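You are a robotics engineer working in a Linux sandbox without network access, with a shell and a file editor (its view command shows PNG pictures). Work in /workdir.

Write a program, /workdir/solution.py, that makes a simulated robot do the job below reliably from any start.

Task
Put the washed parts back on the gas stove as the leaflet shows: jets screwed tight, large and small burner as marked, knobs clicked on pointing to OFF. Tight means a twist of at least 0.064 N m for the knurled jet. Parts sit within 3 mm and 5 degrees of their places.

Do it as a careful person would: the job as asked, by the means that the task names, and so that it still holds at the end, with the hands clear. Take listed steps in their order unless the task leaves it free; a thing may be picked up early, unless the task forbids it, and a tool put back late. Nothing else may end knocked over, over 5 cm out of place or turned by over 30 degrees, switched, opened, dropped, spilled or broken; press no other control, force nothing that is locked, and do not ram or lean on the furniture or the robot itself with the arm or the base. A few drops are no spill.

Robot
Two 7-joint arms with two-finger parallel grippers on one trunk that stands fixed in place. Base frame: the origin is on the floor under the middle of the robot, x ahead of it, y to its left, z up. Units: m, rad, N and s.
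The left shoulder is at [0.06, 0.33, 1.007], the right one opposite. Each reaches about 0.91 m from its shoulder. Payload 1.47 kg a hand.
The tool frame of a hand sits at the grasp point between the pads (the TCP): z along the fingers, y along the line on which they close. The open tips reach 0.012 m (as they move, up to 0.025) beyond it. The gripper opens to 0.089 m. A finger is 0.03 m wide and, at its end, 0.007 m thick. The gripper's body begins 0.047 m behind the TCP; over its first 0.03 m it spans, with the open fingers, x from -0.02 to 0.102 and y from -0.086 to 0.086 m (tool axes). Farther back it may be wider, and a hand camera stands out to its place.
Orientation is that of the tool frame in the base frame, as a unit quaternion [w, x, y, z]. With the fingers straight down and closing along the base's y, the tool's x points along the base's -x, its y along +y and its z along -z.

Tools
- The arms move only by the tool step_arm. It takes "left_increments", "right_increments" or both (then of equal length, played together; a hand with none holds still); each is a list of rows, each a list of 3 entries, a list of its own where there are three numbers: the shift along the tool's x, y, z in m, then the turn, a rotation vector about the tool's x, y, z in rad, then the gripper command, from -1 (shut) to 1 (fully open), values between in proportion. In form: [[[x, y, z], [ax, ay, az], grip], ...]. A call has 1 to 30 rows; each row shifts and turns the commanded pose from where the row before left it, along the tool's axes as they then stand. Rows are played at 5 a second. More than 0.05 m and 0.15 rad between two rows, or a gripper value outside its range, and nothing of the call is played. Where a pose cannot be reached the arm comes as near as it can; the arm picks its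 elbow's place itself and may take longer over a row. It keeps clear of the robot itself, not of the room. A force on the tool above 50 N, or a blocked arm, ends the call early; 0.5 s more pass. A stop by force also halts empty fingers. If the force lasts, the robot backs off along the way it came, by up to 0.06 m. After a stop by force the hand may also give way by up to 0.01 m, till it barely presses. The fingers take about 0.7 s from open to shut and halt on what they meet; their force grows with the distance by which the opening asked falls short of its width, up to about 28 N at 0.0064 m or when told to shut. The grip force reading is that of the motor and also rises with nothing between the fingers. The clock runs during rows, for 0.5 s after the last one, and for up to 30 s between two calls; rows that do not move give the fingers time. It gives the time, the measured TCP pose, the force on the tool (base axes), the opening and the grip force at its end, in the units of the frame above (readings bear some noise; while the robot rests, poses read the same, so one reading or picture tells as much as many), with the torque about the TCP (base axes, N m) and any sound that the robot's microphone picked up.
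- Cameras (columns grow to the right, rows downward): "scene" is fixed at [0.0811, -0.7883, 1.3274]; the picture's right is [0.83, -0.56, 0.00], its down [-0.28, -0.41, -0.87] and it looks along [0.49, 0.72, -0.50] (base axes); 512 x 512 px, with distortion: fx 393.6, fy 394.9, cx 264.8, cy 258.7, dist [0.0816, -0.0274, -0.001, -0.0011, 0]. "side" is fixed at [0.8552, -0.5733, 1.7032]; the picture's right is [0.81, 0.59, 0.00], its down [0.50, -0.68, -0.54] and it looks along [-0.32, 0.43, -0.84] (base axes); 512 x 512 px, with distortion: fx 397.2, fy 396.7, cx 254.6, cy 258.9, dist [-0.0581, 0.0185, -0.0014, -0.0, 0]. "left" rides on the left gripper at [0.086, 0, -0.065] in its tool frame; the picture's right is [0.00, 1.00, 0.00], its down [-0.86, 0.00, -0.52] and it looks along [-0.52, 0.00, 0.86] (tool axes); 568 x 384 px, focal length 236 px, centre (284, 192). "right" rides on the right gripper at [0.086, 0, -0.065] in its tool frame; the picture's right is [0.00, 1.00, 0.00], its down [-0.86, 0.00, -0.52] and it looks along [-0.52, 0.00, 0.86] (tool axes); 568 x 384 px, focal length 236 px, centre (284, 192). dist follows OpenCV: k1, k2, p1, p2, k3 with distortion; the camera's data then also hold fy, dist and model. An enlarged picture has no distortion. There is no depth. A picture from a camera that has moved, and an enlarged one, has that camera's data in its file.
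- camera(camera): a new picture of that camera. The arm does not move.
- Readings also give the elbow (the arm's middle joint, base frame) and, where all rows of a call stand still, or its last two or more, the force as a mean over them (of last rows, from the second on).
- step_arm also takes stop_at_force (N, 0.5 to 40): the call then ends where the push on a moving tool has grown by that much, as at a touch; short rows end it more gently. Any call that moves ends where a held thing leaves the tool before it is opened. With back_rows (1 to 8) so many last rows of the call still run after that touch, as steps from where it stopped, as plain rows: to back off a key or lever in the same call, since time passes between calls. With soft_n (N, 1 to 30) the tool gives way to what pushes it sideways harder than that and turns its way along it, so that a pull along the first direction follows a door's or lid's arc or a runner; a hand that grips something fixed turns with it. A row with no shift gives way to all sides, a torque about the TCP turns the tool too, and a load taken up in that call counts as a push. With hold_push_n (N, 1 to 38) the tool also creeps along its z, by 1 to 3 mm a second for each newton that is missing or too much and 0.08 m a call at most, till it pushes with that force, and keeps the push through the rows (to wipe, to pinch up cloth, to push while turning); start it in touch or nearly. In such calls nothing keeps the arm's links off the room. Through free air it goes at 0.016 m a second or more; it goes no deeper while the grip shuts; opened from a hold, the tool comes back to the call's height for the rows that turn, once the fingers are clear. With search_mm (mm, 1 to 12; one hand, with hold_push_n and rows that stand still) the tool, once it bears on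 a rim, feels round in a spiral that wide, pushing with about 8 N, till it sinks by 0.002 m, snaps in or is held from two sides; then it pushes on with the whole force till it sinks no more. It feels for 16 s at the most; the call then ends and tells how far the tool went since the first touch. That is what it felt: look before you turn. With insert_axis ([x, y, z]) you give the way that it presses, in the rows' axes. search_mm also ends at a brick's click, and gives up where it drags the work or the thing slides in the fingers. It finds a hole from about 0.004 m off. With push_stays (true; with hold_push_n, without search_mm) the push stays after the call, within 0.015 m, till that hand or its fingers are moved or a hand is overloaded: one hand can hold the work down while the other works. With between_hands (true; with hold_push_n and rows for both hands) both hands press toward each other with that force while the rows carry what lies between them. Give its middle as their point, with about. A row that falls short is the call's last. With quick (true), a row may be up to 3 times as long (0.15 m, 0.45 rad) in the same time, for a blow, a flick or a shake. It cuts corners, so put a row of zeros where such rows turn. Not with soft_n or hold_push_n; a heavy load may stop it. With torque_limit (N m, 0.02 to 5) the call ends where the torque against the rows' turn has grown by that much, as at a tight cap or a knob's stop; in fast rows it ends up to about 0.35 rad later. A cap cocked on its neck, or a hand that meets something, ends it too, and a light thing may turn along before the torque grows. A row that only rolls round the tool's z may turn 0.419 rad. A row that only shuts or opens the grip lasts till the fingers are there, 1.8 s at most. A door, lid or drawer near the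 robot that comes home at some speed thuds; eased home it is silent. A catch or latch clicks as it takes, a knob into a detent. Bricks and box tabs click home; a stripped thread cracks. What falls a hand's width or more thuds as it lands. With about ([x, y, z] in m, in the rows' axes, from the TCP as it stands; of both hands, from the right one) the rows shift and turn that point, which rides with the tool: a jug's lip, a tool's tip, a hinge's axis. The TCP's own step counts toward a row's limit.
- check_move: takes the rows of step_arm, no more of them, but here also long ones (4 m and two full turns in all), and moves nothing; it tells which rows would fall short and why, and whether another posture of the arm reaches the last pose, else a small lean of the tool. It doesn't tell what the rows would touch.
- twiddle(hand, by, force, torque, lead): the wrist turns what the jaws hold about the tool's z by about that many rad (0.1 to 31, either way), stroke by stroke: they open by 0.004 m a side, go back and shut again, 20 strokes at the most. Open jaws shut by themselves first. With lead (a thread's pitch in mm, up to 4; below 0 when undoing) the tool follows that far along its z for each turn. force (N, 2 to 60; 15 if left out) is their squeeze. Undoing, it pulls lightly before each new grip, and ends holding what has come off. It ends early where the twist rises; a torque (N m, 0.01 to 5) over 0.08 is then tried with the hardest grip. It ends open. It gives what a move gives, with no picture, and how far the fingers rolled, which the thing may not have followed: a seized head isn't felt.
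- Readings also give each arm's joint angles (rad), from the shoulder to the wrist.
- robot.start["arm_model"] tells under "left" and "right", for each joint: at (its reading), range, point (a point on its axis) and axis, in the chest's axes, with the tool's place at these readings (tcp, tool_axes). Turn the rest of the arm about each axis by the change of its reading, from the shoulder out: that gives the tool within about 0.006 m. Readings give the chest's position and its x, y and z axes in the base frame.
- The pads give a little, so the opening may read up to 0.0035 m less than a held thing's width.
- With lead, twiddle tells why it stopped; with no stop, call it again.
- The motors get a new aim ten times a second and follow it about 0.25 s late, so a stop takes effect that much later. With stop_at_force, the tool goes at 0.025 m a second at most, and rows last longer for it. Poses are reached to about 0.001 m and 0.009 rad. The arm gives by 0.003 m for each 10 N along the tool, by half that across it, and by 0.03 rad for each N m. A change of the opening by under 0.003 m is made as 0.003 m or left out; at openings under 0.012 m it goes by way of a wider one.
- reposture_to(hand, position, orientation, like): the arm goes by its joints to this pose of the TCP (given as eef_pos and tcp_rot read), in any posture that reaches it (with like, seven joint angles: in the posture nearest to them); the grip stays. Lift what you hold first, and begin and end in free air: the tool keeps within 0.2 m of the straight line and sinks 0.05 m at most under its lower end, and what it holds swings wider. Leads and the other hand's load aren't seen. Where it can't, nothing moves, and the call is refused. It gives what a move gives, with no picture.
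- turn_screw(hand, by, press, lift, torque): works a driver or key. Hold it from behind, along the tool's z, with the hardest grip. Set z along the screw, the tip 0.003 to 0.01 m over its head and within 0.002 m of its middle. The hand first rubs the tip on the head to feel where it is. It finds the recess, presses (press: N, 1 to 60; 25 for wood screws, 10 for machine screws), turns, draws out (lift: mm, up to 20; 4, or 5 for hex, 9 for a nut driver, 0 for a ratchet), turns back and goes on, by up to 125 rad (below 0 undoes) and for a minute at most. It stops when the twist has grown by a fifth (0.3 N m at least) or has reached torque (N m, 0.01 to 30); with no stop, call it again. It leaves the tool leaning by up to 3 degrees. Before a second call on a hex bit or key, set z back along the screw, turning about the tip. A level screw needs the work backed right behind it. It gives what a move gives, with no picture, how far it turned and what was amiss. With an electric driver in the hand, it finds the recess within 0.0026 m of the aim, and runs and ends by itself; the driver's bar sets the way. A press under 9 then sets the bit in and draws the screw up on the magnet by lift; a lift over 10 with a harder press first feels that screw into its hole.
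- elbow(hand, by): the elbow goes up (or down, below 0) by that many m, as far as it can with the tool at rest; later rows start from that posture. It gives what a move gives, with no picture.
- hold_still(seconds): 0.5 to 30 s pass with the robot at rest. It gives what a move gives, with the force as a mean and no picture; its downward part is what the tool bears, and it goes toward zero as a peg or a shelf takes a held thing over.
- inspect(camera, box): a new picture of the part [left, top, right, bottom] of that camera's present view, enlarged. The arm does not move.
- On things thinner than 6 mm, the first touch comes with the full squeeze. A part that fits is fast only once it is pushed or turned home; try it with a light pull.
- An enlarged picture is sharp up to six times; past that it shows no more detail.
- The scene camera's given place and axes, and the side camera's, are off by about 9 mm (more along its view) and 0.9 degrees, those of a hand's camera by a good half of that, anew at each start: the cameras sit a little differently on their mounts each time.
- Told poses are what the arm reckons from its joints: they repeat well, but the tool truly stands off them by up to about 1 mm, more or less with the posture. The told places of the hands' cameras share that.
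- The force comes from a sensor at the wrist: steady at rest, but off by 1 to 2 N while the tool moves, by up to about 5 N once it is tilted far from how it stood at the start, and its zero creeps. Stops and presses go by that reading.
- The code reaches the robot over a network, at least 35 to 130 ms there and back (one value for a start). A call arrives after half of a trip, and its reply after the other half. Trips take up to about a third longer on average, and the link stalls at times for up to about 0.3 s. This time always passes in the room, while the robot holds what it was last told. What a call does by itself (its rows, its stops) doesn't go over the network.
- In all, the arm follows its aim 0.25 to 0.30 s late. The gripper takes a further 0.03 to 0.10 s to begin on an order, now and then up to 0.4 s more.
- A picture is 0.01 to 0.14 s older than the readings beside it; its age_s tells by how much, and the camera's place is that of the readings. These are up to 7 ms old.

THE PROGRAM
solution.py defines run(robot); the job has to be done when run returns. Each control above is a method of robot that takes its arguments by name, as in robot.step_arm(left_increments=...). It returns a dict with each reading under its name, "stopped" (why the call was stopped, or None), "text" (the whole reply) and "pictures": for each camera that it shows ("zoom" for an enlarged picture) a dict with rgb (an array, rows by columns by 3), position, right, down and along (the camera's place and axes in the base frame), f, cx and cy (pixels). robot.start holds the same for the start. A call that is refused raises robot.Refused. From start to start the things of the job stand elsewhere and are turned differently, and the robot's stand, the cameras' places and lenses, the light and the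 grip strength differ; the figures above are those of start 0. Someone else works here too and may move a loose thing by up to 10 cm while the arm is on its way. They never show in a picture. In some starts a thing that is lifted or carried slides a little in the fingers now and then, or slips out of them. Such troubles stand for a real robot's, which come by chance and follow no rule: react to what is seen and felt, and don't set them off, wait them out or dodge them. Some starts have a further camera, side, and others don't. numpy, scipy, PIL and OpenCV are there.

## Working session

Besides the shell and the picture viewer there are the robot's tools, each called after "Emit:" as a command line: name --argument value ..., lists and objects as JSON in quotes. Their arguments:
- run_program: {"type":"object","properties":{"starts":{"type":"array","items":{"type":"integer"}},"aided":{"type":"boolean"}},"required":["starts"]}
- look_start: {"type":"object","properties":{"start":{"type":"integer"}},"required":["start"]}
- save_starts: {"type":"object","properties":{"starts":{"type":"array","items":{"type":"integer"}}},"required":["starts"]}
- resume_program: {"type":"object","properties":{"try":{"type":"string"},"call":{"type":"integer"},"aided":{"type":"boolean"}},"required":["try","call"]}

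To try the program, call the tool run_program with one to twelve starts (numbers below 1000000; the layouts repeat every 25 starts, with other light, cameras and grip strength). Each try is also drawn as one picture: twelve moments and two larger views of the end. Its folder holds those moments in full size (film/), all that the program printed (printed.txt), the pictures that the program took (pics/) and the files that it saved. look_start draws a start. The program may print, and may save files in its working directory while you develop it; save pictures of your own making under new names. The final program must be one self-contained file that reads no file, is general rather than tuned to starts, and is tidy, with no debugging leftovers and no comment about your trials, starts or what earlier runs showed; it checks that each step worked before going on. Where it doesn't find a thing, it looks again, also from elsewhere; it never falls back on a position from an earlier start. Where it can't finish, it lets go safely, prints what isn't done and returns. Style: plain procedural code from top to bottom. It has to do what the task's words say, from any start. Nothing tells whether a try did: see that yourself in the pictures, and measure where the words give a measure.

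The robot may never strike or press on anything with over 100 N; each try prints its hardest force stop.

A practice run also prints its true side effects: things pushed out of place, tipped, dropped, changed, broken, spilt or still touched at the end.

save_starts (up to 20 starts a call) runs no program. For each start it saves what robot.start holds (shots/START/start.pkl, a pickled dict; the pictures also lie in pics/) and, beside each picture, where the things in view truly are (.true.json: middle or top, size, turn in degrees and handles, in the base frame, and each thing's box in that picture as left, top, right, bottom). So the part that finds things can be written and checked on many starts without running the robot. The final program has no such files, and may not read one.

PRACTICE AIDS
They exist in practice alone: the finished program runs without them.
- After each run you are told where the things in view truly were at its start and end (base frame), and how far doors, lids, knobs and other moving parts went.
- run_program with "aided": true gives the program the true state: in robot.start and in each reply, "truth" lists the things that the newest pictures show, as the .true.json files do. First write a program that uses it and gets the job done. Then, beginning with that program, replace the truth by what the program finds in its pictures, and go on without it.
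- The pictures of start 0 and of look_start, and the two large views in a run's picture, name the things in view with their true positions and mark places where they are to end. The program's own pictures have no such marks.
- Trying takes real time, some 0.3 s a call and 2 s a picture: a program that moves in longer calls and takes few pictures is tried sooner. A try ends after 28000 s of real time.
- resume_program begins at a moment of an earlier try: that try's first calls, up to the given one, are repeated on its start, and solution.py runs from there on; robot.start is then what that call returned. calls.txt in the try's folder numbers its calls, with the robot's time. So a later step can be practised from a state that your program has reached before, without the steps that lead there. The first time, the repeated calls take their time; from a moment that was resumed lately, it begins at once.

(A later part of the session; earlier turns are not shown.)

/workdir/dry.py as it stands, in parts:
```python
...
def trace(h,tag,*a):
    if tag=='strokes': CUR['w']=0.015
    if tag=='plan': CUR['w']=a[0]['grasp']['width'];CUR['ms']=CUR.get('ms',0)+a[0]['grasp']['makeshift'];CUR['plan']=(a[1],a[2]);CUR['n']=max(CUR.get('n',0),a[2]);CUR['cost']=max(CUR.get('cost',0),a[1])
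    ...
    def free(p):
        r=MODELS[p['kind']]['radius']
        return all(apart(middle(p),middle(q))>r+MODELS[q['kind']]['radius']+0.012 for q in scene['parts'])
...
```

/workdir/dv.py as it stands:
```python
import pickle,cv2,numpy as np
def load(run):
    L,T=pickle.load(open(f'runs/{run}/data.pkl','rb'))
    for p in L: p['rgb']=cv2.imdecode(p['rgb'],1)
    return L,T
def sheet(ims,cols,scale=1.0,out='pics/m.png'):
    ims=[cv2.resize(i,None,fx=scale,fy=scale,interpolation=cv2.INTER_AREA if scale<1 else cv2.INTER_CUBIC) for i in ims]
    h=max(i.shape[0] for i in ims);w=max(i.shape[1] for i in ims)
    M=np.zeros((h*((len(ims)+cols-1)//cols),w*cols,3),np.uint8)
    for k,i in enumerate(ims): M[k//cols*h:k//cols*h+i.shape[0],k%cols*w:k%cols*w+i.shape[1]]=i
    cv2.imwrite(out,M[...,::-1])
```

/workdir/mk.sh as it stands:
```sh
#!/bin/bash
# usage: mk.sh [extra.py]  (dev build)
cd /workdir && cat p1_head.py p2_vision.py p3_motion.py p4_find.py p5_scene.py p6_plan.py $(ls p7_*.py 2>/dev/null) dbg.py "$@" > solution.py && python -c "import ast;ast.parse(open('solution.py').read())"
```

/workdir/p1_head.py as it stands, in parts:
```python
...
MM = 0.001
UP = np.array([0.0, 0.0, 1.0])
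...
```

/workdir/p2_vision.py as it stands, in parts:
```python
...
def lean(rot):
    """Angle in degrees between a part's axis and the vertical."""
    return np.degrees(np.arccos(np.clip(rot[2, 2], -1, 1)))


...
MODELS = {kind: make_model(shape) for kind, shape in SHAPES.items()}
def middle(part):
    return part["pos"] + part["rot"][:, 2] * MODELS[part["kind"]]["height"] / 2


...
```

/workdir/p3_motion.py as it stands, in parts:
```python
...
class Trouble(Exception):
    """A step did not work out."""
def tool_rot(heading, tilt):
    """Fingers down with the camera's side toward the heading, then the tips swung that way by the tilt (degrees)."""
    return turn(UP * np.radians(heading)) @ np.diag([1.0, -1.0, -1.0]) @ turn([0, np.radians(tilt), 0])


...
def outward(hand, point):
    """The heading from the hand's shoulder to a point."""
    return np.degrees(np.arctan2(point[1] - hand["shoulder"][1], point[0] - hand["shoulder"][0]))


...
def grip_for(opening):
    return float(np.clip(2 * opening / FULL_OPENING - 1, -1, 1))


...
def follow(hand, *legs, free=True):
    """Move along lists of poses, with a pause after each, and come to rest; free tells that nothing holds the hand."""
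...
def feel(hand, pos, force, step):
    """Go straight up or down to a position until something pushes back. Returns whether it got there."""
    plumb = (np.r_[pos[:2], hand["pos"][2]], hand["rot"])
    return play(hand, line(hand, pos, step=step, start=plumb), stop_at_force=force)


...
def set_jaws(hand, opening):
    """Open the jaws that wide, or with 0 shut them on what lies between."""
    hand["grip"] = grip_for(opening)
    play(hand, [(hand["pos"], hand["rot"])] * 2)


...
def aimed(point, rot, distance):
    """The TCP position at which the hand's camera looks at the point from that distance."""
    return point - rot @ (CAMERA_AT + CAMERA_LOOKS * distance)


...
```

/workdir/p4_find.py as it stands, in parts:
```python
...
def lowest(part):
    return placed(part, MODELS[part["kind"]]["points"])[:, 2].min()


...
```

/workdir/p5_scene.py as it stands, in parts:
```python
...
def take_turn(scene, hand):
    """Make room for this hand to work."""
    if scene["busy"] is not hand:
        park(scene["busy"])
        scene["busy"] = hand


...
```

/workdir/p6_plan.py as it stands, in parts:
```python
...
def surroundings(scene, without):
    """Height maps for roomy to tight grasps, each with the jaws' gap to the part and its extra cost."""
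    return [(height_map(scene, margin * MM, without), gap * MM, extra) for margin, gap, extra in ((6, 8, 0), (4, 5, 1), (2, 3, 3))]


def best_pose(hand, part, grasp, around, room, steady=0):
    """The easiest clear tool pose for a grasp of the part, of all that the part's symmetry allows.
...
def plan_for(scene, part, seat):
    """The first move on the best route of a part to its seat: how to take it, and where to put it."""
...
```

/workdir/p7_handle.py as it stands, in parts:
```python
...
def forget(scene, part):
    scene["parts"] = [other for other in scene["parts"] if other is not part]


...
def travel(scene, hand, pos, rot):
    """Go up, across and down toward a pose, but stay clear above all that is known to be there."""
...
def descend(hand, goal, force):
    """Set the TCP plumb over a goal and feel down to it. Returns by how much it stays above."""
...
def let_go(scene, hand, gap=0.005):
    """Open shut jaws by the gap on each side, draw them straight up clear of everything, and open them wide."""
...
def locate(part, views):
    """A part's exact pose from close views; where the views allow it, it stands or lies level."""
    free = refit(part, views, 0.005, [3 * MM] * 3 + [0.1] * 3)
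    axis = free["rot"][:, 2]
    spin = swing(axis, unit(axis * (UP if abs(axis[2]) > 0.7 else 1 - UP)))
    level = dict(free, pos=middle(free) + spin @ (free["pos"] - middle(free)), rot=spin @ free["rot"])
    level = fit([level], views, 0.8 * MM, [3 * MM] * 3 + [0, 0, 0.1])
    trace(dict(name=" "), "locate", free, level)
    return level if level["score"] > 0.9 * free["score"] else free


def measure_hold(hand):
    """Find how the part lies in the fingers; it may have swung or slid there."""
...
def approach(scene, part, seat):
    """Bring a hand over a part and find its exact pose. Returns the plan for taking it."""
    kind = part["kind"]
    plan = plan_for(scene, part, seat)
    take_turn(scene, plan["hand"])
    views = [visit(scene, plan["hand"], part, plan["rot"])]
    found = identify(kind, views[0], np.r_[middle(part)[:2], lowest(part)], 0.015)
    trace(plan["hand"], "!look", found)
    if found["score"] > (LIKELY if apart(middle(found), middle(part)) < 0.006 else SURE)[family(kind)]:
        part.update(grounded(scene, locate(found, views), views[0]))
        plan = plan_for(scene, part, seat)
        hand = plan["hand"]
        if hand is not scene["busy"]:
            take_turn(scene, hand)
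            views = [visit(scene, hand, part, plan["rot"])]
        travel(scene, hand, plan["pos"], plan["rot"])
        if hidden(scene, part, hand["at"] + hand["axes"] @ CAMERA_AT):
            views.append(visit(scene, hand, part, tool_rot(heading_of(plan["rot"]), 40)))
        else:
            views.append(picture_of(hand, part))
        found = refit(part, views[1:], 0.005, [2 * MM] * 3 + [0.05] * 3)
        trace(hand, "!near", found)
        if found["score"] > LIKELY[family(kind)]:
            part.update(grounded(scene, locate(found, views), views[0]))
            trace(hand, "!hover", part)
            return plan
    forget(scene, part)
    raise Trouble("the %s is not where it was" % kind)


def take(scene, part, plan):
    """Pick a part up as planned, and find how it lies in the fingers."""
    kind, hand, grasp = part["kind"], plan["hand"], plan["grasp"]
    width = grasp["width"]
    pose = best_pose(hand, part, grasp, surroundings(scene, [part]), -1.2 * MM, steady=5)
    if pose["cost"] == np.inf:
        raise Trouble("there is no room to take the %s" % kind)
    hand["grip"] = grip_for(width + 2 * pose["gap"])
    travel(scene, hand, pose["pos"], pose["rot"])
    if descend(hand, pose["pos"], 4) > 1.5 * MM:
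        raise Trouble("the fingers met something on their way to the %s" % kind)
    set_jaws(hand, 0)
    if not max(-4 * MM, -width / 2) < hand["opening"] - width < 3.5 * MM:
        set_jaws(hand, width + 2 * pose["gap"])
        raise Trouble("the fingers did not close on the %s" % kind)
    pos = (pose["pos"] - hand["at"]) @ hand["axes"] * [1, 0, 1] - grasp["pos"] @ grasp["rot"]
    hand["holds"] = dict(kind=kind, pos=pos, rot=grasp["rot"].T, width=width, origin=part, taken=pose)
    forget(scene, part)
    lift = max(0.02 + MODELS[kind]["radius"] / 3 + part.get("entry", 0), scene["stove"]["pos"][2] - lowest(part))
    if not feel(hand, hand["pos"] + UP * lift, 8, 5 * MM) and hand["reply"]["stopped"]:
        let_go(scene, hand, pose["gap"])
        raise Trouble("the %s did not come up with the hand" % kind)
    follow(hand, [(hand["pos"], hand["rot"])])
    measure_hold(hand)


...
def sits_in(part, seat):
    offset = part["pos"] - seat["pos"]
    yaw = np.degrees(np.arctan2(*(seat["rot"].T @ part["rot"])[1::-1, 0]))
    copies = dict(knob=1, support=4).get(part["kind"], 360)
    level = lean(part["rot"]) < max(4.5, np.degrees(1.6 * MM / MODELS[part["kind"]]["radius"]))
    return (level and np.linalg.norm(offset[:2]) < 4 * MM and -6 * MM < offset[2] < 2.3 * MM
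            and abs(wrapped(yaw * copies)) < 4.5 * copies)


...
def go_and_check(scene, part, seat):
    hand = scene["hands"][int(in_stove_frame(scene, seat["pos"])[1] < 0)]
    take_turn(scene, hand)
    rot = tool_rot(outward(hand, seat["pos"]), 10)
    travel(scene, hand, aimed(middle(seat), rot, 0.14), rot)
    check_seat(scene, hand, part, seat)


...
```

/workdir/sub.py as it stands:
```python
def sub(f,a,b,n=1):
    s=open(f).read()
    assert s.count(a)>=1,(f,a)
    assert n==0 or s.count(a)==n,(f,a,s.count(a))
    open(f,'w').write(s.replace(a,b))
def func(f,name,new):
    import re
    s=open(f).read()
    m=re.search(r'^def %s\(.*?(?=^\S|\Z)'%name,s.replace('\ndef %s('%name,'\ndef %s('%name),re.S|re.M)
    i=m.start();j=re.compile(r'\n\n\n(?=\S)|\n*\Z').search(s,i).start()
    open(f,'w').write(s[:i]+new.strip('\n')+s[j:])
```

View /workdir/runs/026_start21/ov_145.jpg

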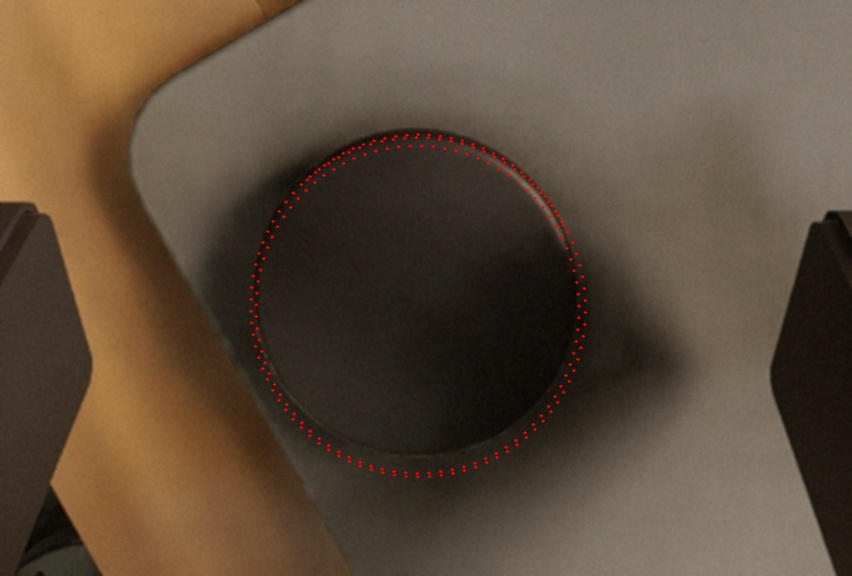

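```bash
cd /workdir && cat > t7.py <<'E'
import sys,pickle,cv2,numpy as np
ims=[]
for f in sys.argv[1:]:
    p=pickle.load(open(f,'rb'))[0]
    im=cv2.imdecode(p['rgb'],1)[...,::-1].astype(np.float32)
    im=np.clip((im/110)**0.8*255,0,255).astype(np.uint8)
    ims.append(im)
cv2.imwrite('pics/t7.png',np.vstack([np.hstack(ims[i:i+2]) for i in range(0,len(ims),2)]))
E
python t7.py runs/026_start21/view_144.pkl runs/026_start21/view_145.pkl runs/026_start20/view_219.pkl runs/026_start20/view_220.pkl; cat off.py | head -40
```

```text
import pickle,glob,sys,os
for f in 'p1_head p2_vision p3_motion p4_find p5_scene p6_plan p7_handle'.split(): exec(open('/workdir/'+f+'.py').read())
np.set_printoptions(precision=4,suppress=True,linewidth=200)
def trace(*a): pass
def lv(run,n):
    p,m,t,o,*x=pickle.load(open(f'/workdir/runs/{run}/view_{n:03d}.pkl','rb'))
    p['rgb']=cv2.imdecode(p['rgb'],1)
    x=x or [np.zeros(3),None]
    return make_view(p,dict(mount=m,at=t[0],axes=t[1],opening=o,bias=x[0],stove=x[1]))
def overlay(v,parts,scale=1.5):
    im=cv2.resize(v['picture']['rgb'],None,fx=scale,fy=scale,interpolation=cv2.INTER_CUBIC).copy()
    for part in parts:
        for p in project(v,visible_edges(part,v)[0]): cv2.circle(im,tuple(int(q) for q in np.clip((p+.5)*scale*16-8,-1e6,1e6)),14,(255,0,0),-1,cv2.LINE_AA,4)
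    return im
sys.path.insert(0,"/workdir")
from dv import sheet
```

View /workdir/pics/t7.png

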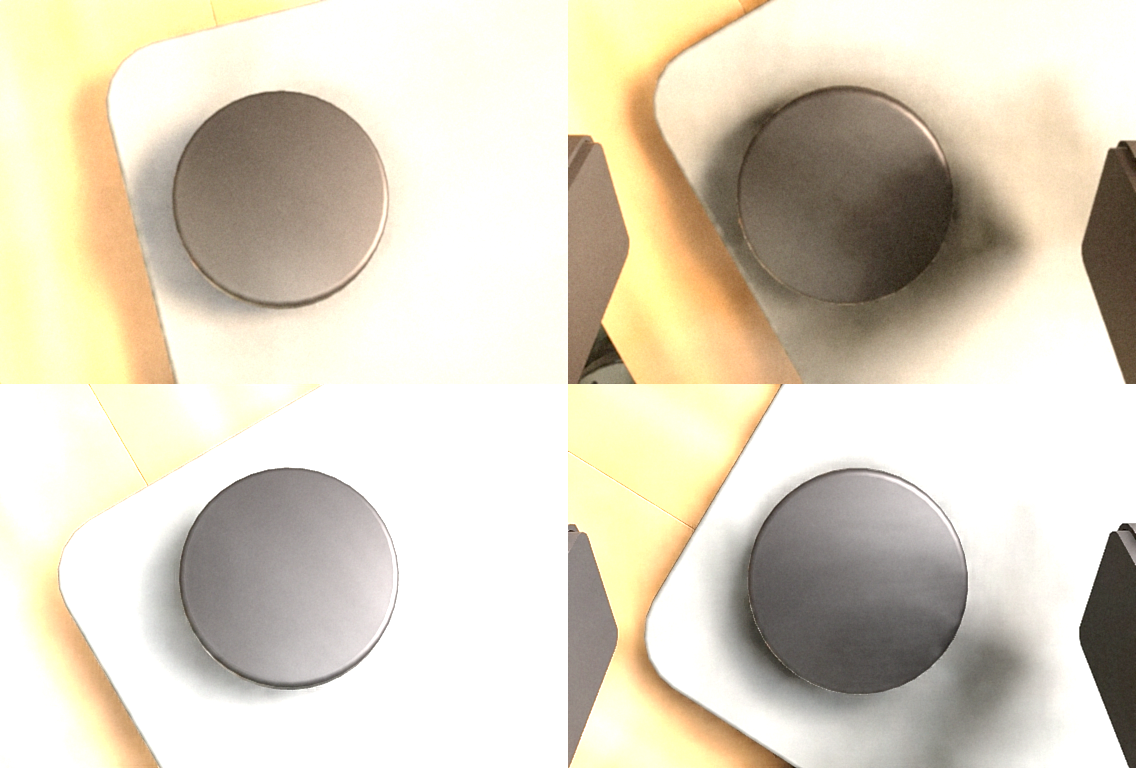

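```bash
cd /workdir && python - <<'E'
import json,glob,collections
S=collections.defaultdict(set)
for s in range(25):
    for f in glob.glob(f'shots/{s}/pics/*.true.json'):
        d=json.load(open(f)); d=d['things'] if isinstance(d,dict) else d
        for t in d:
            if 'cap' in t['name'] and not t.get('tilt',0)>1: S[t['name']].add((tuple(t['size']),t['centre'][2]))
print(dict(S))
E
for k in "small cap" "large cap" "small ring" "large ring" "small base" "large base"; do echo "== $k"; for t in '!look' '!near' ; do echo -n "$t: "; grep -hE "$t $k" runs/02[016]*/log.txt | sed -E 's/\[ +/[/g; s/ +/ /g; s/ \]/]/' | sed -E 's/.*\[\[[-0-9.]+ [-0-9.]+ ([0-9.]+)\] l([0-9.]+).*/\1:\2/' | awk -F: '$2<12{printf "%.1f(%.0f) ",($1-0.75)*1000,$2}'; echo; done; echo -n "placed: "; grep -hE "placed $k" runs/02[016]*/log.txt | sed -E 's/\[ +/[/g; s/ +/ /g; s/ \]/]/g' | sed -E 's/.*s0\.[0-9]+\] \[[-0-9.]+ [-0-9.]+ ([-0-9.]+)\].*/\1/' | awk '{printf "%.1f ",$1}'; echo; done
```

```text
{'large burner cap': {((0.059, 0.059, 0.012), 0.756)}, 'small burner cap': {((0.045, 0.045, 0.012), 0.756)}}
== small cap
!look: -0.7(2) -1.2(1) 56.2(11) -0.2(3) 57.8(6) -1.5(1) -0.4(1) 57.1(11) 0.6(1) -0.6(1) -0.7(2) -0.4(1) -0.1(5) -1.0(3) 0.3(6) -0.2(6) -2.4(6) -2.5(7) -2.1(6) -0.7(2) 0.7(2) -0.3(0) -0.5(1) 
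!near: -1.0(2) -1.0(1) 56.7(1) -1.2(1) 58.3(1) -1.0(4) -1.1(1) -0.9(1) 57.1(1) 0.5(1) -0.9(2) -0.8(2) -0.1(2) -0.1(1) -1.7(1) 0.1(2) 0.1(1) -2.7(7) -2.5(7) -2.5(7) -0.9(0) -0.1(1) -0.8(6) -0.5(2) 
placed: -1.7 -1.4 -0.9 -1.6 -0.4 -0.4 -2.0 -1.4 -1.1 -1.4 -1.2 -1.0 -1.2 -1.1 -0.9 -1.1 -0.8 -1.3 -1.2 -2.3 -2.8 -1.0 -1.9 -1.6 -0.9 -0.3 -2.2 -1.2 -0.6 
== large cap
!look: -1.3(1) -1.6(1) -0.3(1) -1.5(1) -2.1(3) -0.5(3) -0.9(1) -1.0(1) -1.5(3) 0.0(2) -1.9(5) -1.8(6) -1.6(2) 0.2(2) -1.2(2) 0.2(1) -1.1(1) -0.9(1) 
!near: -1.1(2) -1.2(2) -0.5(1) -1.2(1) -1.7(1) 0.3(1) -0.8(1) -1.5(2) -0.7(1) 0.0(2) -0.7(1) -1.2(1) -1.2(1) -0.4(1) -1.5(0) -0.1(1) -1.7(3) -0.6(0) 
placed: -1.0 -1.8 -0.8 -1.2 -0.5 -1.4 -0.4 -2.0 -2.1 -2.3 -1.8 -2.1 -0.8 -2.1 -2.2 -2.0 -1.8 -0.6 -0.7 0.1 -1.2 -1.5 -1.6 -1.7 -1.5 -1.4 -1.3 -1.8 -0.9 -1.2 -1.3 -1.4 -0.6 -0.1 -0.1 -2.8 -1.1 -2.2 -1.1 -1.4 -1.3 -2.0 -1.1 0.1 -0.8 
== small ring
!look: -0.3(0) -1.0(0) 0.5(0) -0.3(0) 0.9(0) -0.3(0) -0.5(0) -0.2(0) 0.8(0) 0.1(0) 1.2(0) -0.7(0) 0.8(0) -0.4(0) -0.2(0) 
!near: -0.5(0) -1.2(0) 0.2(0) -1.1(0) 0.7(0) -0.3(0) -0.8(0) -0.3(0) 0.7(0) 0.0(0) 0.6(0) -1.1(0) 0.8(0) -0.7(0) -0.8(0) 
placed: -0.4 -0.4 0.3 -1.1 -0.5 0.4 -0.4 -0.6 0.0 -0.0 -0.0 -0.6 0.9 -0.1 -1.2 0.1 -1.0 -0.2 
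== large ring
!look: -0.1(0) -0.8(0) -1.0(0) -0.1(0) -1.1(0) 0.2(0) -0.4(0) -0.3(0) -0.4(0) -0.5(0) 0.5(0) -0.8(0) -0.2(0) 0.2(0) 1.1(0) -0.5(0) 0.0(0) -0.1(0) 
!near: -0.3(0) -0.8(0) -1.2(0) -0.4(0) -1.3(0) 0.2(0) -0.9(0) -0.8(0) -0.9(0) -0.8(0) 0.3(0) -1.0(0) -0.4(0) 0.1(0) 0.6(0) -0.4(0) 0.1(0) -0.5(0) 
placed: -0.4 -0.2 -1.1 -0.7 -1.4 -0.1 -0.6 -0.7 -0.6 0.2 -0.4 0.4 -0.5 0.3 -0.4 -0.5 0.0 -0.5 
== small base
!look: 0.3(0) -0.7(0) -0.3(0) 59.0(0) 0.3(0) 57.9(0) -1.3(0) 0.8(0) -0.1(0) -0.1(0) 0.0(0) 1.4(1) -0.1(0) 0.4(1) 0.3(0) 1.3(0) 57.3(0) -0.1(0) 1.3(0) 0.4(0) 0.4(0) 
!near: -0.1(0) -0.3(0) -1.0(0) 58.3(0) -0.1(0) 57.0(0) -1.1(1) 0.7(0) -0.4(0) -0.8(0) -0.4(0) 0.8(0) -0.8(0) -0.3(1) 0.4(0) 0.8(0) 56.8(0) -0.2(1) 0.3(0) 0.2(1) -0.4(0) 
placed: -0.3 -0.9 0.4 -1.0 -0.8 0.8 0.9 -0.1 -0.1 -0.5 0.2 -0.6 0.4 -0.1 -1.4 0.1 -0.1 -0.2 0.1 
== large base
!look: -0.4(0) -0.8(0) 0.4(0) -0.8(0) -0.7(0) 0.6(0) -0.3(0) 0.2(1) -0.1(1) 0.1(1) 0.0(1) -0.7(0) 0.0(0) 1.1(0) 0.2(0) -0.6(1) -0.4(1) 0.9(0) -1.0(1) -0.8(0) 0.7(0) -0.8(1) -0.3(0) 
!near: -0.3(0) -0.8(1) 0.5(0) -0.9(1) -0.7(1) 0.8(0) -0.5(1) -0.9(0) 0.1(0) 1.0(0) 0.1(0) -0.9(0) -0.7(0) 0.6(1) -1.1(0) -1.5(1) 0.4(0) -1.1(0) -0.3(1) 
placed: 0.1 0.0 0.5 -1.2 -0.7 0.3 0.0 -0.8 0.1 0.3 0.3 -0.1 0.8 -1.4 -1.2 -0.3 -1.1 0.0 
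```

```bash
cd /workdir && python - <<'E'
import re,glob,collections
R=collections.defaultdict(list)
for f in glob.glob('runs/02[016]*/log.txt'):
    for l in open(f):
        m=re.match(r'#   locate ([a-z ]+)\[\[.*?\] l([\d.]+) y\S+ s([\d.]+)\] [a-z ]+\[\[.*?\] l([\d.]+) y\S+ s([\d.]+)\]',l)
        if m:
            k=m[1].split()[-1]; lean=float(m[2]); lean=min(lean,abs(90-lean),180-lean); r=float(m[5])/float(m[3])
            R[k].append((round(lean,1),round(r,2),f[5:-8].replace('_start','/')))
for k,v in R.items():
    print(k,len(v),sorted(x for x in v if x[1]<0.93 or x[0]>5))
E
```

```text
jet 148 [(2.0, 0.92, '020/0'), (2.2, 0.92, '026/18'), (2.5, 0.92, '026/18'), (2.6, 0.9, '026/18'), (2.6, 0.92, '021/17'), (2.9, 0.91, '020/6'), (2.9, 0.91, '026/19'), (3.4, 0.91, '021/17'), (3.8, 0.92, '026/40'), (3.9, 0.91, '026/21'), (5.2, 0.92, '026/23'), (5.5, 0.93, '020/4'), (5.5, 0.96, '026/24'), (5.6, 0.84, '021/16'), (5.6, 0.88, '020/4'), (5.7, 0.9, '020/4'), (5.8, 0.92, '026/18'), (6.1, 0.94, '021/16'), (6.1, 0.96, '020/11'), (6.1, 1.0, '026/22'), (6.5, 0.94, '021/16'), (6.7, 1.0, '020/1'), (6.8, 0.9, '020/3'), (6.9, 0.91, '026/21'), (7.5, 0.93, '020/2'), (7.5, 0.97, '026/21'), (8.0, 0.91, '026/24'), (8.0, 0.93, '026/24'), (8.2, 0.9, '020/2'), (8.2, 0.92, '026/21'), (8.4, 0.91, '026/20'), (8.5, 0.9, '020/2'), (8.5, 0.97, '020/8'), (9.0, 0.91, '026/20'), (9.1, 0.95, '021/17'), (9.5, 0.93, '021/13'), (9.6, 0.92, '020/1'), (9.7, 0.91, '020/8'), (9.9, 0.91, '026/22'), (11.7, 0.86, '020/4')]
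dish 138 [(0.7, 0.91, '020/4'), (0.7, 0.92, '020/8'), (0.7, 0.92, '020/8'), (0.8, 0.9, '026/40'), (0.8, 0.91, '026/40'), (0.9, 0.9, '020/6'), (0.9, 0.92, '020/6'), (1.0, 0.91, '026/22'), (1.3, 0.92, '021/16'), (1.6, 0.89, '020/1'), (1.6, 0.92, '020/1'), (1.6, 0.92, '020/1')]
base 117 []
ring 112 [(1.4, 0.87, '026/21'), (2.3, 0.92, '026/20'), (16.0, 0.3, '026/19'), (16.1, 0.42, '026/19'), (16.4, 0.3, '020/4'), (16.4, 0.43, '020/4'), (18.1, 0.25, '020/4'), (18.1, 0.38, '020/4'), (19.6, 0.3, '026/23'), (19.8, 0.27, '026/23'), (22.8, 0.39, '026/21'), (23.4, 0.36, '026/21')]
cap 183 [(1.1, 0.92, '020/2'), (1.2, 0.88, '026/19'), (1.2, 0.89, '020/8'), (1.3, 0.92, '020/6'), (1.3, 0.92, '020/8'), (1.5, 0.91, '021/16'), (1.5, 0.91, '026/21'), (1.5, 0.92, '021/17'), (1.9, 0.92, '020/3'), (2.0, 0.85, '026/19'), (2.2, 0.92, '020/2'), (2.2, 0.92, '020/2'), (2.4, 0.84, '026/24'), (2.5, 0.91, '026/19'), (2.5, 0.92, '020/6'), (2.7, 0.88, '021/17'), (2.7, 0.91, '020/0'), (2.8, 0.89, '020/4'), (2.8, 0.91, '020/1'), (2.9, 0.89, '020/1'), (2.9, 0.89, '020/4'), (2.9, 0.92, '020/2'), (3.0, 0.9, '020/0'), (3.2, 0.86, '026/40'), (3.2, 0.91, '020/6'), (3.2, 0.91, '021/16'), (3.5, 0.9, '026/21'), (3.6, 0.83, '020/1'), (3.6, 0.87, '020/1'), (3.7, 0.86, '026/21'), (3.9, 0.86, '021/16'), (4.0, 0.91, '020/0'), (4.2, 0.91, '026/19'), (4.4, 0.91, '020/6'), (4.5, 0.91, '026/23'), (4.6, 0.91, '026/40'), (5.2, 0.86, '021/16'), (5.5, 0.9, '026/24'), (5.6, 0.9, '026/24'), (5.7, 0.87, '021/17'), (5.7, 0.9, '026/20'), (5.7, 0.96, '020/8'), (5.8, 0.87, '026/20'), (5.8, 0.88, '026/18'), (5.9, 0.96, '020/2'), (6.1, 0.9, '026/21'), (6.2, 0.83, '026/21'), (6.2, 0.86, '026/21'), (6.5, 0.83, '026/21'), (10.3, 0.95, '020/8'), (11.3, 0.92, '020/1'), (16.4, 0.58, '020/3'), (16.5, 0.57, '020/3'), (16.8, 0.58, '020/3'), (18.0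, 0.56, '020/3'), (18.1, 0.96, '020/8'), (21.7, 0.38, '026/22'), (22.0, 0.54, '026/22')]
support 119 [(0.5, 0.92, '020/1'), (1.3, 0.91, '020/0'), (5.5, 0.41, '020/1'), (5.6, 0.37, '020/1'), (5.9, 0.37, '026/19'), (5.9, 0.47, '026/19')]
knob 116 [(0.9, 0.92, '026/19'), (23.2, 0.41, '020/1'), (23.6, 0.4, '020/1'), (24.3, 0.36, '026/22'), (24.5, 0.39, '026/22'), (25.0, 0.26, '020/0'), (25.0, 0.33, '020/0'), (26.6, 0.32, '026/40'), (26.6, 0.34, '026/40'), (27.7, 0.44, '026/40'), (27.9, 0.34, '026/40'), (28.7, 0.3, '026/23'), (29.1, 0.29, '026/23'), (29.1, 0.36, '026/24'), (29.8, 0.36, '026/24'), (29.9, 0.31, '026/19'), (30.6, 0.29, '026/19')]
```

```bash
cd /workdir && python - <<'E'
import re,glob,collections
R=collections.defaultdict(list)
for f in sorted(glob.glob('runs/02[016]*/log.txt')):
    L=[l for l in open(f) if l.startswith('#')]
    for a,b in zip(L,L[1:]):
        m=re.match(r'# [lr] locate ([a-z ]+)\[\[.*?\] l([\d.]+) y\S+ s([\d.]+)\] [a-z ]+\[\[.*?\] l([\d.]+) y\S+ s([\d.]+)\]',a)
        n=re.search(r'moved \[(.*?)\] \[(.*?)\]',b)
        if m and n:
            k=m[1].split()[-1]; r=float(m[5])/float(m[3])
            mv=[float(x) for x in n[1].split()];rt=[float(x) for x in n[2].split()]
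            R[k].append((round(r,2),round(rt[1],1),round(max(map(abs,mv)),1),f[5:-8].replace('_start','/')))
for k,v in R.items():
    print(k,len(v),sorted(x for x in v if x[0]<0.935))
E
```

```text
jet 99 []
base 80 [(0.5, 6.6, 1.9, '026/18')]
ring 74 []
cap 77 [(0.67, 2.4, 1.6, '026/19'), (0.75, -6.4, 1.4, '021/17'), (0.81, -5.9, 1.3, '021/16'), (0.83, -6.0, 1.0, '026/24'), (0.87, -8.5, 6.3, '021/15'), (0.92, -3.3, 0.7, '026/24')]
support 63 [(0.26, -12.4, 7.8, '026/19'), (0.49, -2.9, 2.2, '026/19'), (0.57, -4.3, 4.3, '020/1')]
knob 61 [(0.87, -0.8, 0.5, '026/22'), (0.93, 1.2, 1.1, '026/22')]
```

```bash
cd /workdir && python - <<'E'
from sub import *
sub('p7_handle.py','return level if level["score"] > 0.9 * free["score"] else free','return level if level["score"] > 0.75 * free["score"] else free')
sub('p7_handle.py','''            trace(hand, "!hover", part)
            return plan
''','''            trace(hand, "!hover", part)
            pose = best_pose(hand, part, plan["grasp"], surroundings(scene, [part]), -1.2 * MM, steady=5)
            return dict(plan, **pose) if pose["cost"] < np.inf else plan_for(scene, part, seat)
''')
func('p7_handle.py','take','''def take(scene, part, plan):
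    """Pick a part up as planned, and find how it lies in the fingers."""
    kind, hand, grasp = part["kind"], plan["hand"], plan["grasp"]
    width = grasp["width"]
    take_turn(scene, hand)
    hand["grip"] = grip_for(width + 2 * plan["gap"])
    travel(scene, hand, plan["pos"], plan["rot"])
    if descend(hand, plan["pos"], 4) > 1.5 * MM:
        raise Trouble("the fingers met something on their way to the %s" % kind)
    set_jaws(hand, 0)
    if not max(-4 * MM, -width / 2) < hand["opening"] - width < 3.5 * MM:
        set_jaws(hand, width + 2 * plan["gap"])
        raise Trouble("the fingers did not close on the %s" % kind)
    pos = (plan["pos"] - hand["at"]) @ hand["axes"] * [1, 0, 1] - grasp["pos"] @ grasp["rot"]
    hand["holds"] = dict(kind=kind, pos=pos, rot=grasp["rot"].T, width=width, origin=part, taken=plan)
    forget(scene, part)
    lift = max(0.02 + MODELS[kind]["radius"] / 3 + part.get("entry", 0), scene["stove"]["pos"][2] - lowest(part))
    if not feel(hand, hand["pos"] + UP * lift, 8, 5 * MM) and hand["reply"]["stopped"]:
        let_go(scene, hand, plan["gap"])
        raise Trouble("the %s did not come up with the hand" % kind)
    follow(hand, [(hand["pos"], hand["rot"])])
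    measure_hold(hand)
''')
sub('p7_handle.py','''    level = lean(part["rot"]) < max(4.5, np.degrees(1.6 * MM / MODELS[part["kind"]]["radius"]))
''','''    rim = MODELS[part["kind"]]["radius"] * np.sin(np.radians(min(lean(part["rot"]), 90)))
    level = lean(part["rot"]) < 4.5 or rim + np.clip(offset[2], -2 * MM, 0) < 1.6 * MM
''')
sub('p7_handle.py','''    rot = tool_rot(outward(hand, seat["pos"]), 10)
    travel(scene, hand, aimed(middle(seat), rot, 0.14), rot)''','''    rot = tool_rot(outward(hand, seat["pos"]), 0)
    travel(scene, hand, aimed(middle(seat), rot, 0.14), rot)''')
E
sed -i 's/_CAP=4/_CAP=6/' dbg.py; ./mk.sh && cat dry.py | head -80
```

```text
# dry run of the whole job on the posture model; random layouts
import sys,time,pickle,tr,collections
for f in 'p1_head p2_vision p3_motion p4_find p5_scene p6_plan p7_handle'.split(): exec(open(f+'.py').read())
import traceback
np.set_printoptions(precision=3,suppress=True,linewidth=200)
KIND={'knurled jet':'jet','drip dish':'dish','gas knob':'knob','pan support':'support'}
def kind(n): return KIND.get(n) or n.replace('burner ','').replace('flame ','')
LOG=[];CUR={}
def trace(h,tag,*a):
    if tag=='strokes': CUR['w']=0.015
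    if tag=='plan': CUR['w']=a[0]['grasp']['width'];CUR['ms']=CUR.get('ms',0)+a[0]['grasp']['makeshift'];CUR['plan']=(a[1],a[2]);CUR['n']=max(CUR.get('n',0),a[2]);CUR['cost']=max(CUR.get('cost',0),a[1])
def play(hand,poses,**o):
    if 'torque_limit' in o:
        CUR['strokes']=CUR.get('strokes',0)+1
        if CUR['strokes']>20: CUR['strokes']=0
    P,R=map(np.array,zip(*poses));s,sw,b,tw=posture(hand,P,R)
    bad=(s<0.2)|(b<9)|(abs(tw)>172)|(abs(sw)>150)|(s>0.646)
    if bad.any():
        i=np.argmax(bad);st=[f.name for f in traceback.extract_stack() if f.name not in('play','follow','<module>','move','advance','job','run_one')]
        LOG.append('%s %s %s p%s h%.0f t%.0f s%.3f sw%.0f b%.0f tw%.0f'%(CUR['kind'],hand['name'][0],'>'.join(st),P[i],heading_of(R[i]),tilt_of(R[i]),s[i],sw[i],b.min(),tw[i]))
    k=-1
    if 'torque_limit' in o: k=0
    hand.update(pos=P[k],rot=R[k],at=P[k],axes=R[k],joints=[0,0,0,0,0,1,hand['side']*np.radians(tw[k])])
    hand['opening']=CUR.get('w',0.015) if hand['grip']==-1 else (hand['grip']+1)*FULL_OPENING/2
    return True
def unwind(*a): pass
def photograph(hand,*a): return dict(eye=hand['at']+hand['axes']@CAMERA_AT)
def identify(kind,view,spot,r): return dict(min((p for p in SC['parts'] if p['kind']==kind),key=lambda p:apart(middle(p),spot)),score=1)
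def refit(p,*a): return dict(p,score=1)
def locate(p,*a): return dict(p,score=1)
def grounded(s,p,v): return p
def measure_hold(h): pass
def merit(*a): return 1
def with_pointer(p,v): return p
def survey(*a): pass
def press_on(h,g): play(h,[(g,h['rot'])]);return True
def make_scene(n,rng,mode):
    s=pickle.load(open(f'shots/{n}/start.pkl','rb'))
    class R: start=dict(s,stopped=None,text='')
    T=tr.truth(n);c=np.array([t for t in T if 'stove' in t['name']][0]['centre'])
    o=np.array([c[0]+0.03,c[1],0.808])
    sh=np.r_[rng.uniform(0.599,0.729)-c[0],rng.uniform(-0.116,-0.01)-c[1],0] if mode else np.zeros(3)
    scene=dict(hands=[make_hand(R,'left'),make_hand(R,'right')],stove=dict(pos=o+sh,rot=np.eye(3)),parts=[],spared=None)
    scene['busy']=scene['hands'][1];o=o+sh
    def free(p):
        r=MODELS[p['kind']]['radius']
        return all(apart(middle(p),middle(q))>r+MODELS[q['kind']]['radius']+0.012 for q in scene['parts'])
    T=[t for t in T if kind(t['name']) in STOCK]
    for k in STOCK:
        ts=[t for t in T if kind(t['name'])==k]
        while len(ts)<STOCK[k]: ts.append(dict(centre=[o[0]-sh[0]-0.2,o[1]-sh[1]+0.1,0],tilt=0,yaw=0))
        for t in ts:
            for tries in range(200):
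                xy=np.array(t['centre'][:2])+sh[:2]-o[:2];r=MODELS[k]['radius']
                yaw=rng.uniform(0,360) if mode or k=='jet' else t['yaw']+(45 if k=='support' else 90 if k=='knob' else 0)
                if mode and k in('jet','knob'):
                    xy=np.array([rng.uniform(-0.28,-0.159-r-0.004),rng.uniform(-0.2,0.2) if rng.random()<0.85 else rng.uniform(-0.42,0.42)])
                    if abs(xy[1])<0.042+r and -0.222-r<xy[0]<-0.196+r: continue
                elif mode and r<0.04: xy=xy+rng.uniform(-0.03,0.03,2)
                rot=turn(UP*np.radians(yaw));z=0.75;over=-0.244-xy[0]
                if k=='jet':
                    u=rng.random()
                    if over>-0.004:
                        if over<0.008: xy[0]-=0.012
                        z=0.74
                        if mode or t['tilt']: rot=rot@(turn([0,np.pi/2,0]) if (u<0.5 if mode else t['tilt']==90) else turn([np.pi,0,0]) if u<0.85 else np.eye(3))
                        if lean(rot)>80 and lean(rot)<100 and over<0.014: xy[0]-=0.004
                elif over>r: z=0.74
                elif over>0 and r<0.04:
                    rot=turn([0,-np.arcsin(min(0.010/(r+over),0.56)),0])@rot;z=0.74
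                p=dict(resting(k,np.r_[xy+o[:2],z],rot),seated=False)
                if free(p) or not mode: break
            scene['parts'].append(p)
    return scene
def run_one(n,seed,mode,only=None):
    global SC
    SC=scene=make_scene(n,np.random.default_rng(seed),mode);LOG.clear();CUR['kind']='jet'
    for h in scene['hands']:
        h.update(pos=np.array([0.42,0.45*h['side'],1.06]),rot=tool_rot(0,0));play(h,[(h['pos'],h['rot'])])
    jobs=[(name if name in STOCK else size+' '+name,fixture(scene,*(('stem',stem) if name=='knob' else ('post',post)))) for name,(size,post,stem) in itertools.product(SEATS,zip(('large','small'),POSTS,STEMS))]
```

```bash
cd /workdir && sed -n 80,120p dry.py; nproc; sed -i 's/seed%18/seed%25/' dry.py; export OMP_NUM_THREADS=1; (timeout 550 python dry.py 0 18 22 > dry_a.txt 2>&1 &) ; timeout 550 python dry.py 0 22 25 > dry_b.txt 2>&1; sleep 20; cat dry_a.txt dry_b.txt | cut -c1-220
```

```text
    jobs=[(name if name in STOCK else size+' '+name,fixture(scene,*(('stem',stem) if name=='knob' else ('post',post)))) for name,(size,post,stem) in itertools.product(SEATS,zip(('large','small'),POSTS,STEMS))]
    out=[]
    for k,fx in jobs:
        CUR.update(kind=k,n=0,cost=0);seat=seat_for(scene,k,fx);p=choose(scene,seat)
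        desc='%s at %s lean %.0f yaw %.0f'%(k,in_stove_frame(scene,middle(p)),lean(p['rot']),np.degrees(np.arctan2(p['rot'][1,0],p['rot'][0,0])))
        try:
            if only and family(k) not in only: raise StopIteration
            for i in range(6):
                if done(scene,k,fx): break
                advance(scene,k,fx)
            else: raise Trouble('loops')
            if CUR['n']>3 or CUR['cost']>9: out.append('  long route %d cost %.1f %s'%(CUR['n'],CUR['cost'],desc))
        except (Trouble,StopIteration) as e:
            if isinstance(e,Trouble): out.append('  FAIL %s: %s'%(desc,e))
            for h in scene['hands']: h.update(holds=None,grip=1.0)
            if not any(q['kind']==k and not q['seated'] for q in scene['parts']) or missing(scene,k): scene['parts'].append(p)
            q=choose(scene,seat);q.update(pos=seat['pos'],rot=seat['rot'],seated=True,tight=True)
    if not only: review(scene,jobs)
    out+=['  '+l for l in dict.fromkeys(LOG)][:4]
    if out: print('---',n,seed,scene['stove']['pos'][:2]);print('\n'.join(out),flush=True)
if __name__=='__main__':
    mode=int(sys.argv[1]);only=sys.argv[4].split(',') if len(sys.argv)>4 else None
    for seed in range(int(sys.argv[2]),int(sys.argv[3])): run_one(seed%18,seed,mode,only)
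2
--- 23 23 [ 0.699 -0.01 ]
  long route 4 cost 8.5 jet at [-0.277  0.108 -0.059] lean 180 yaw 46
```

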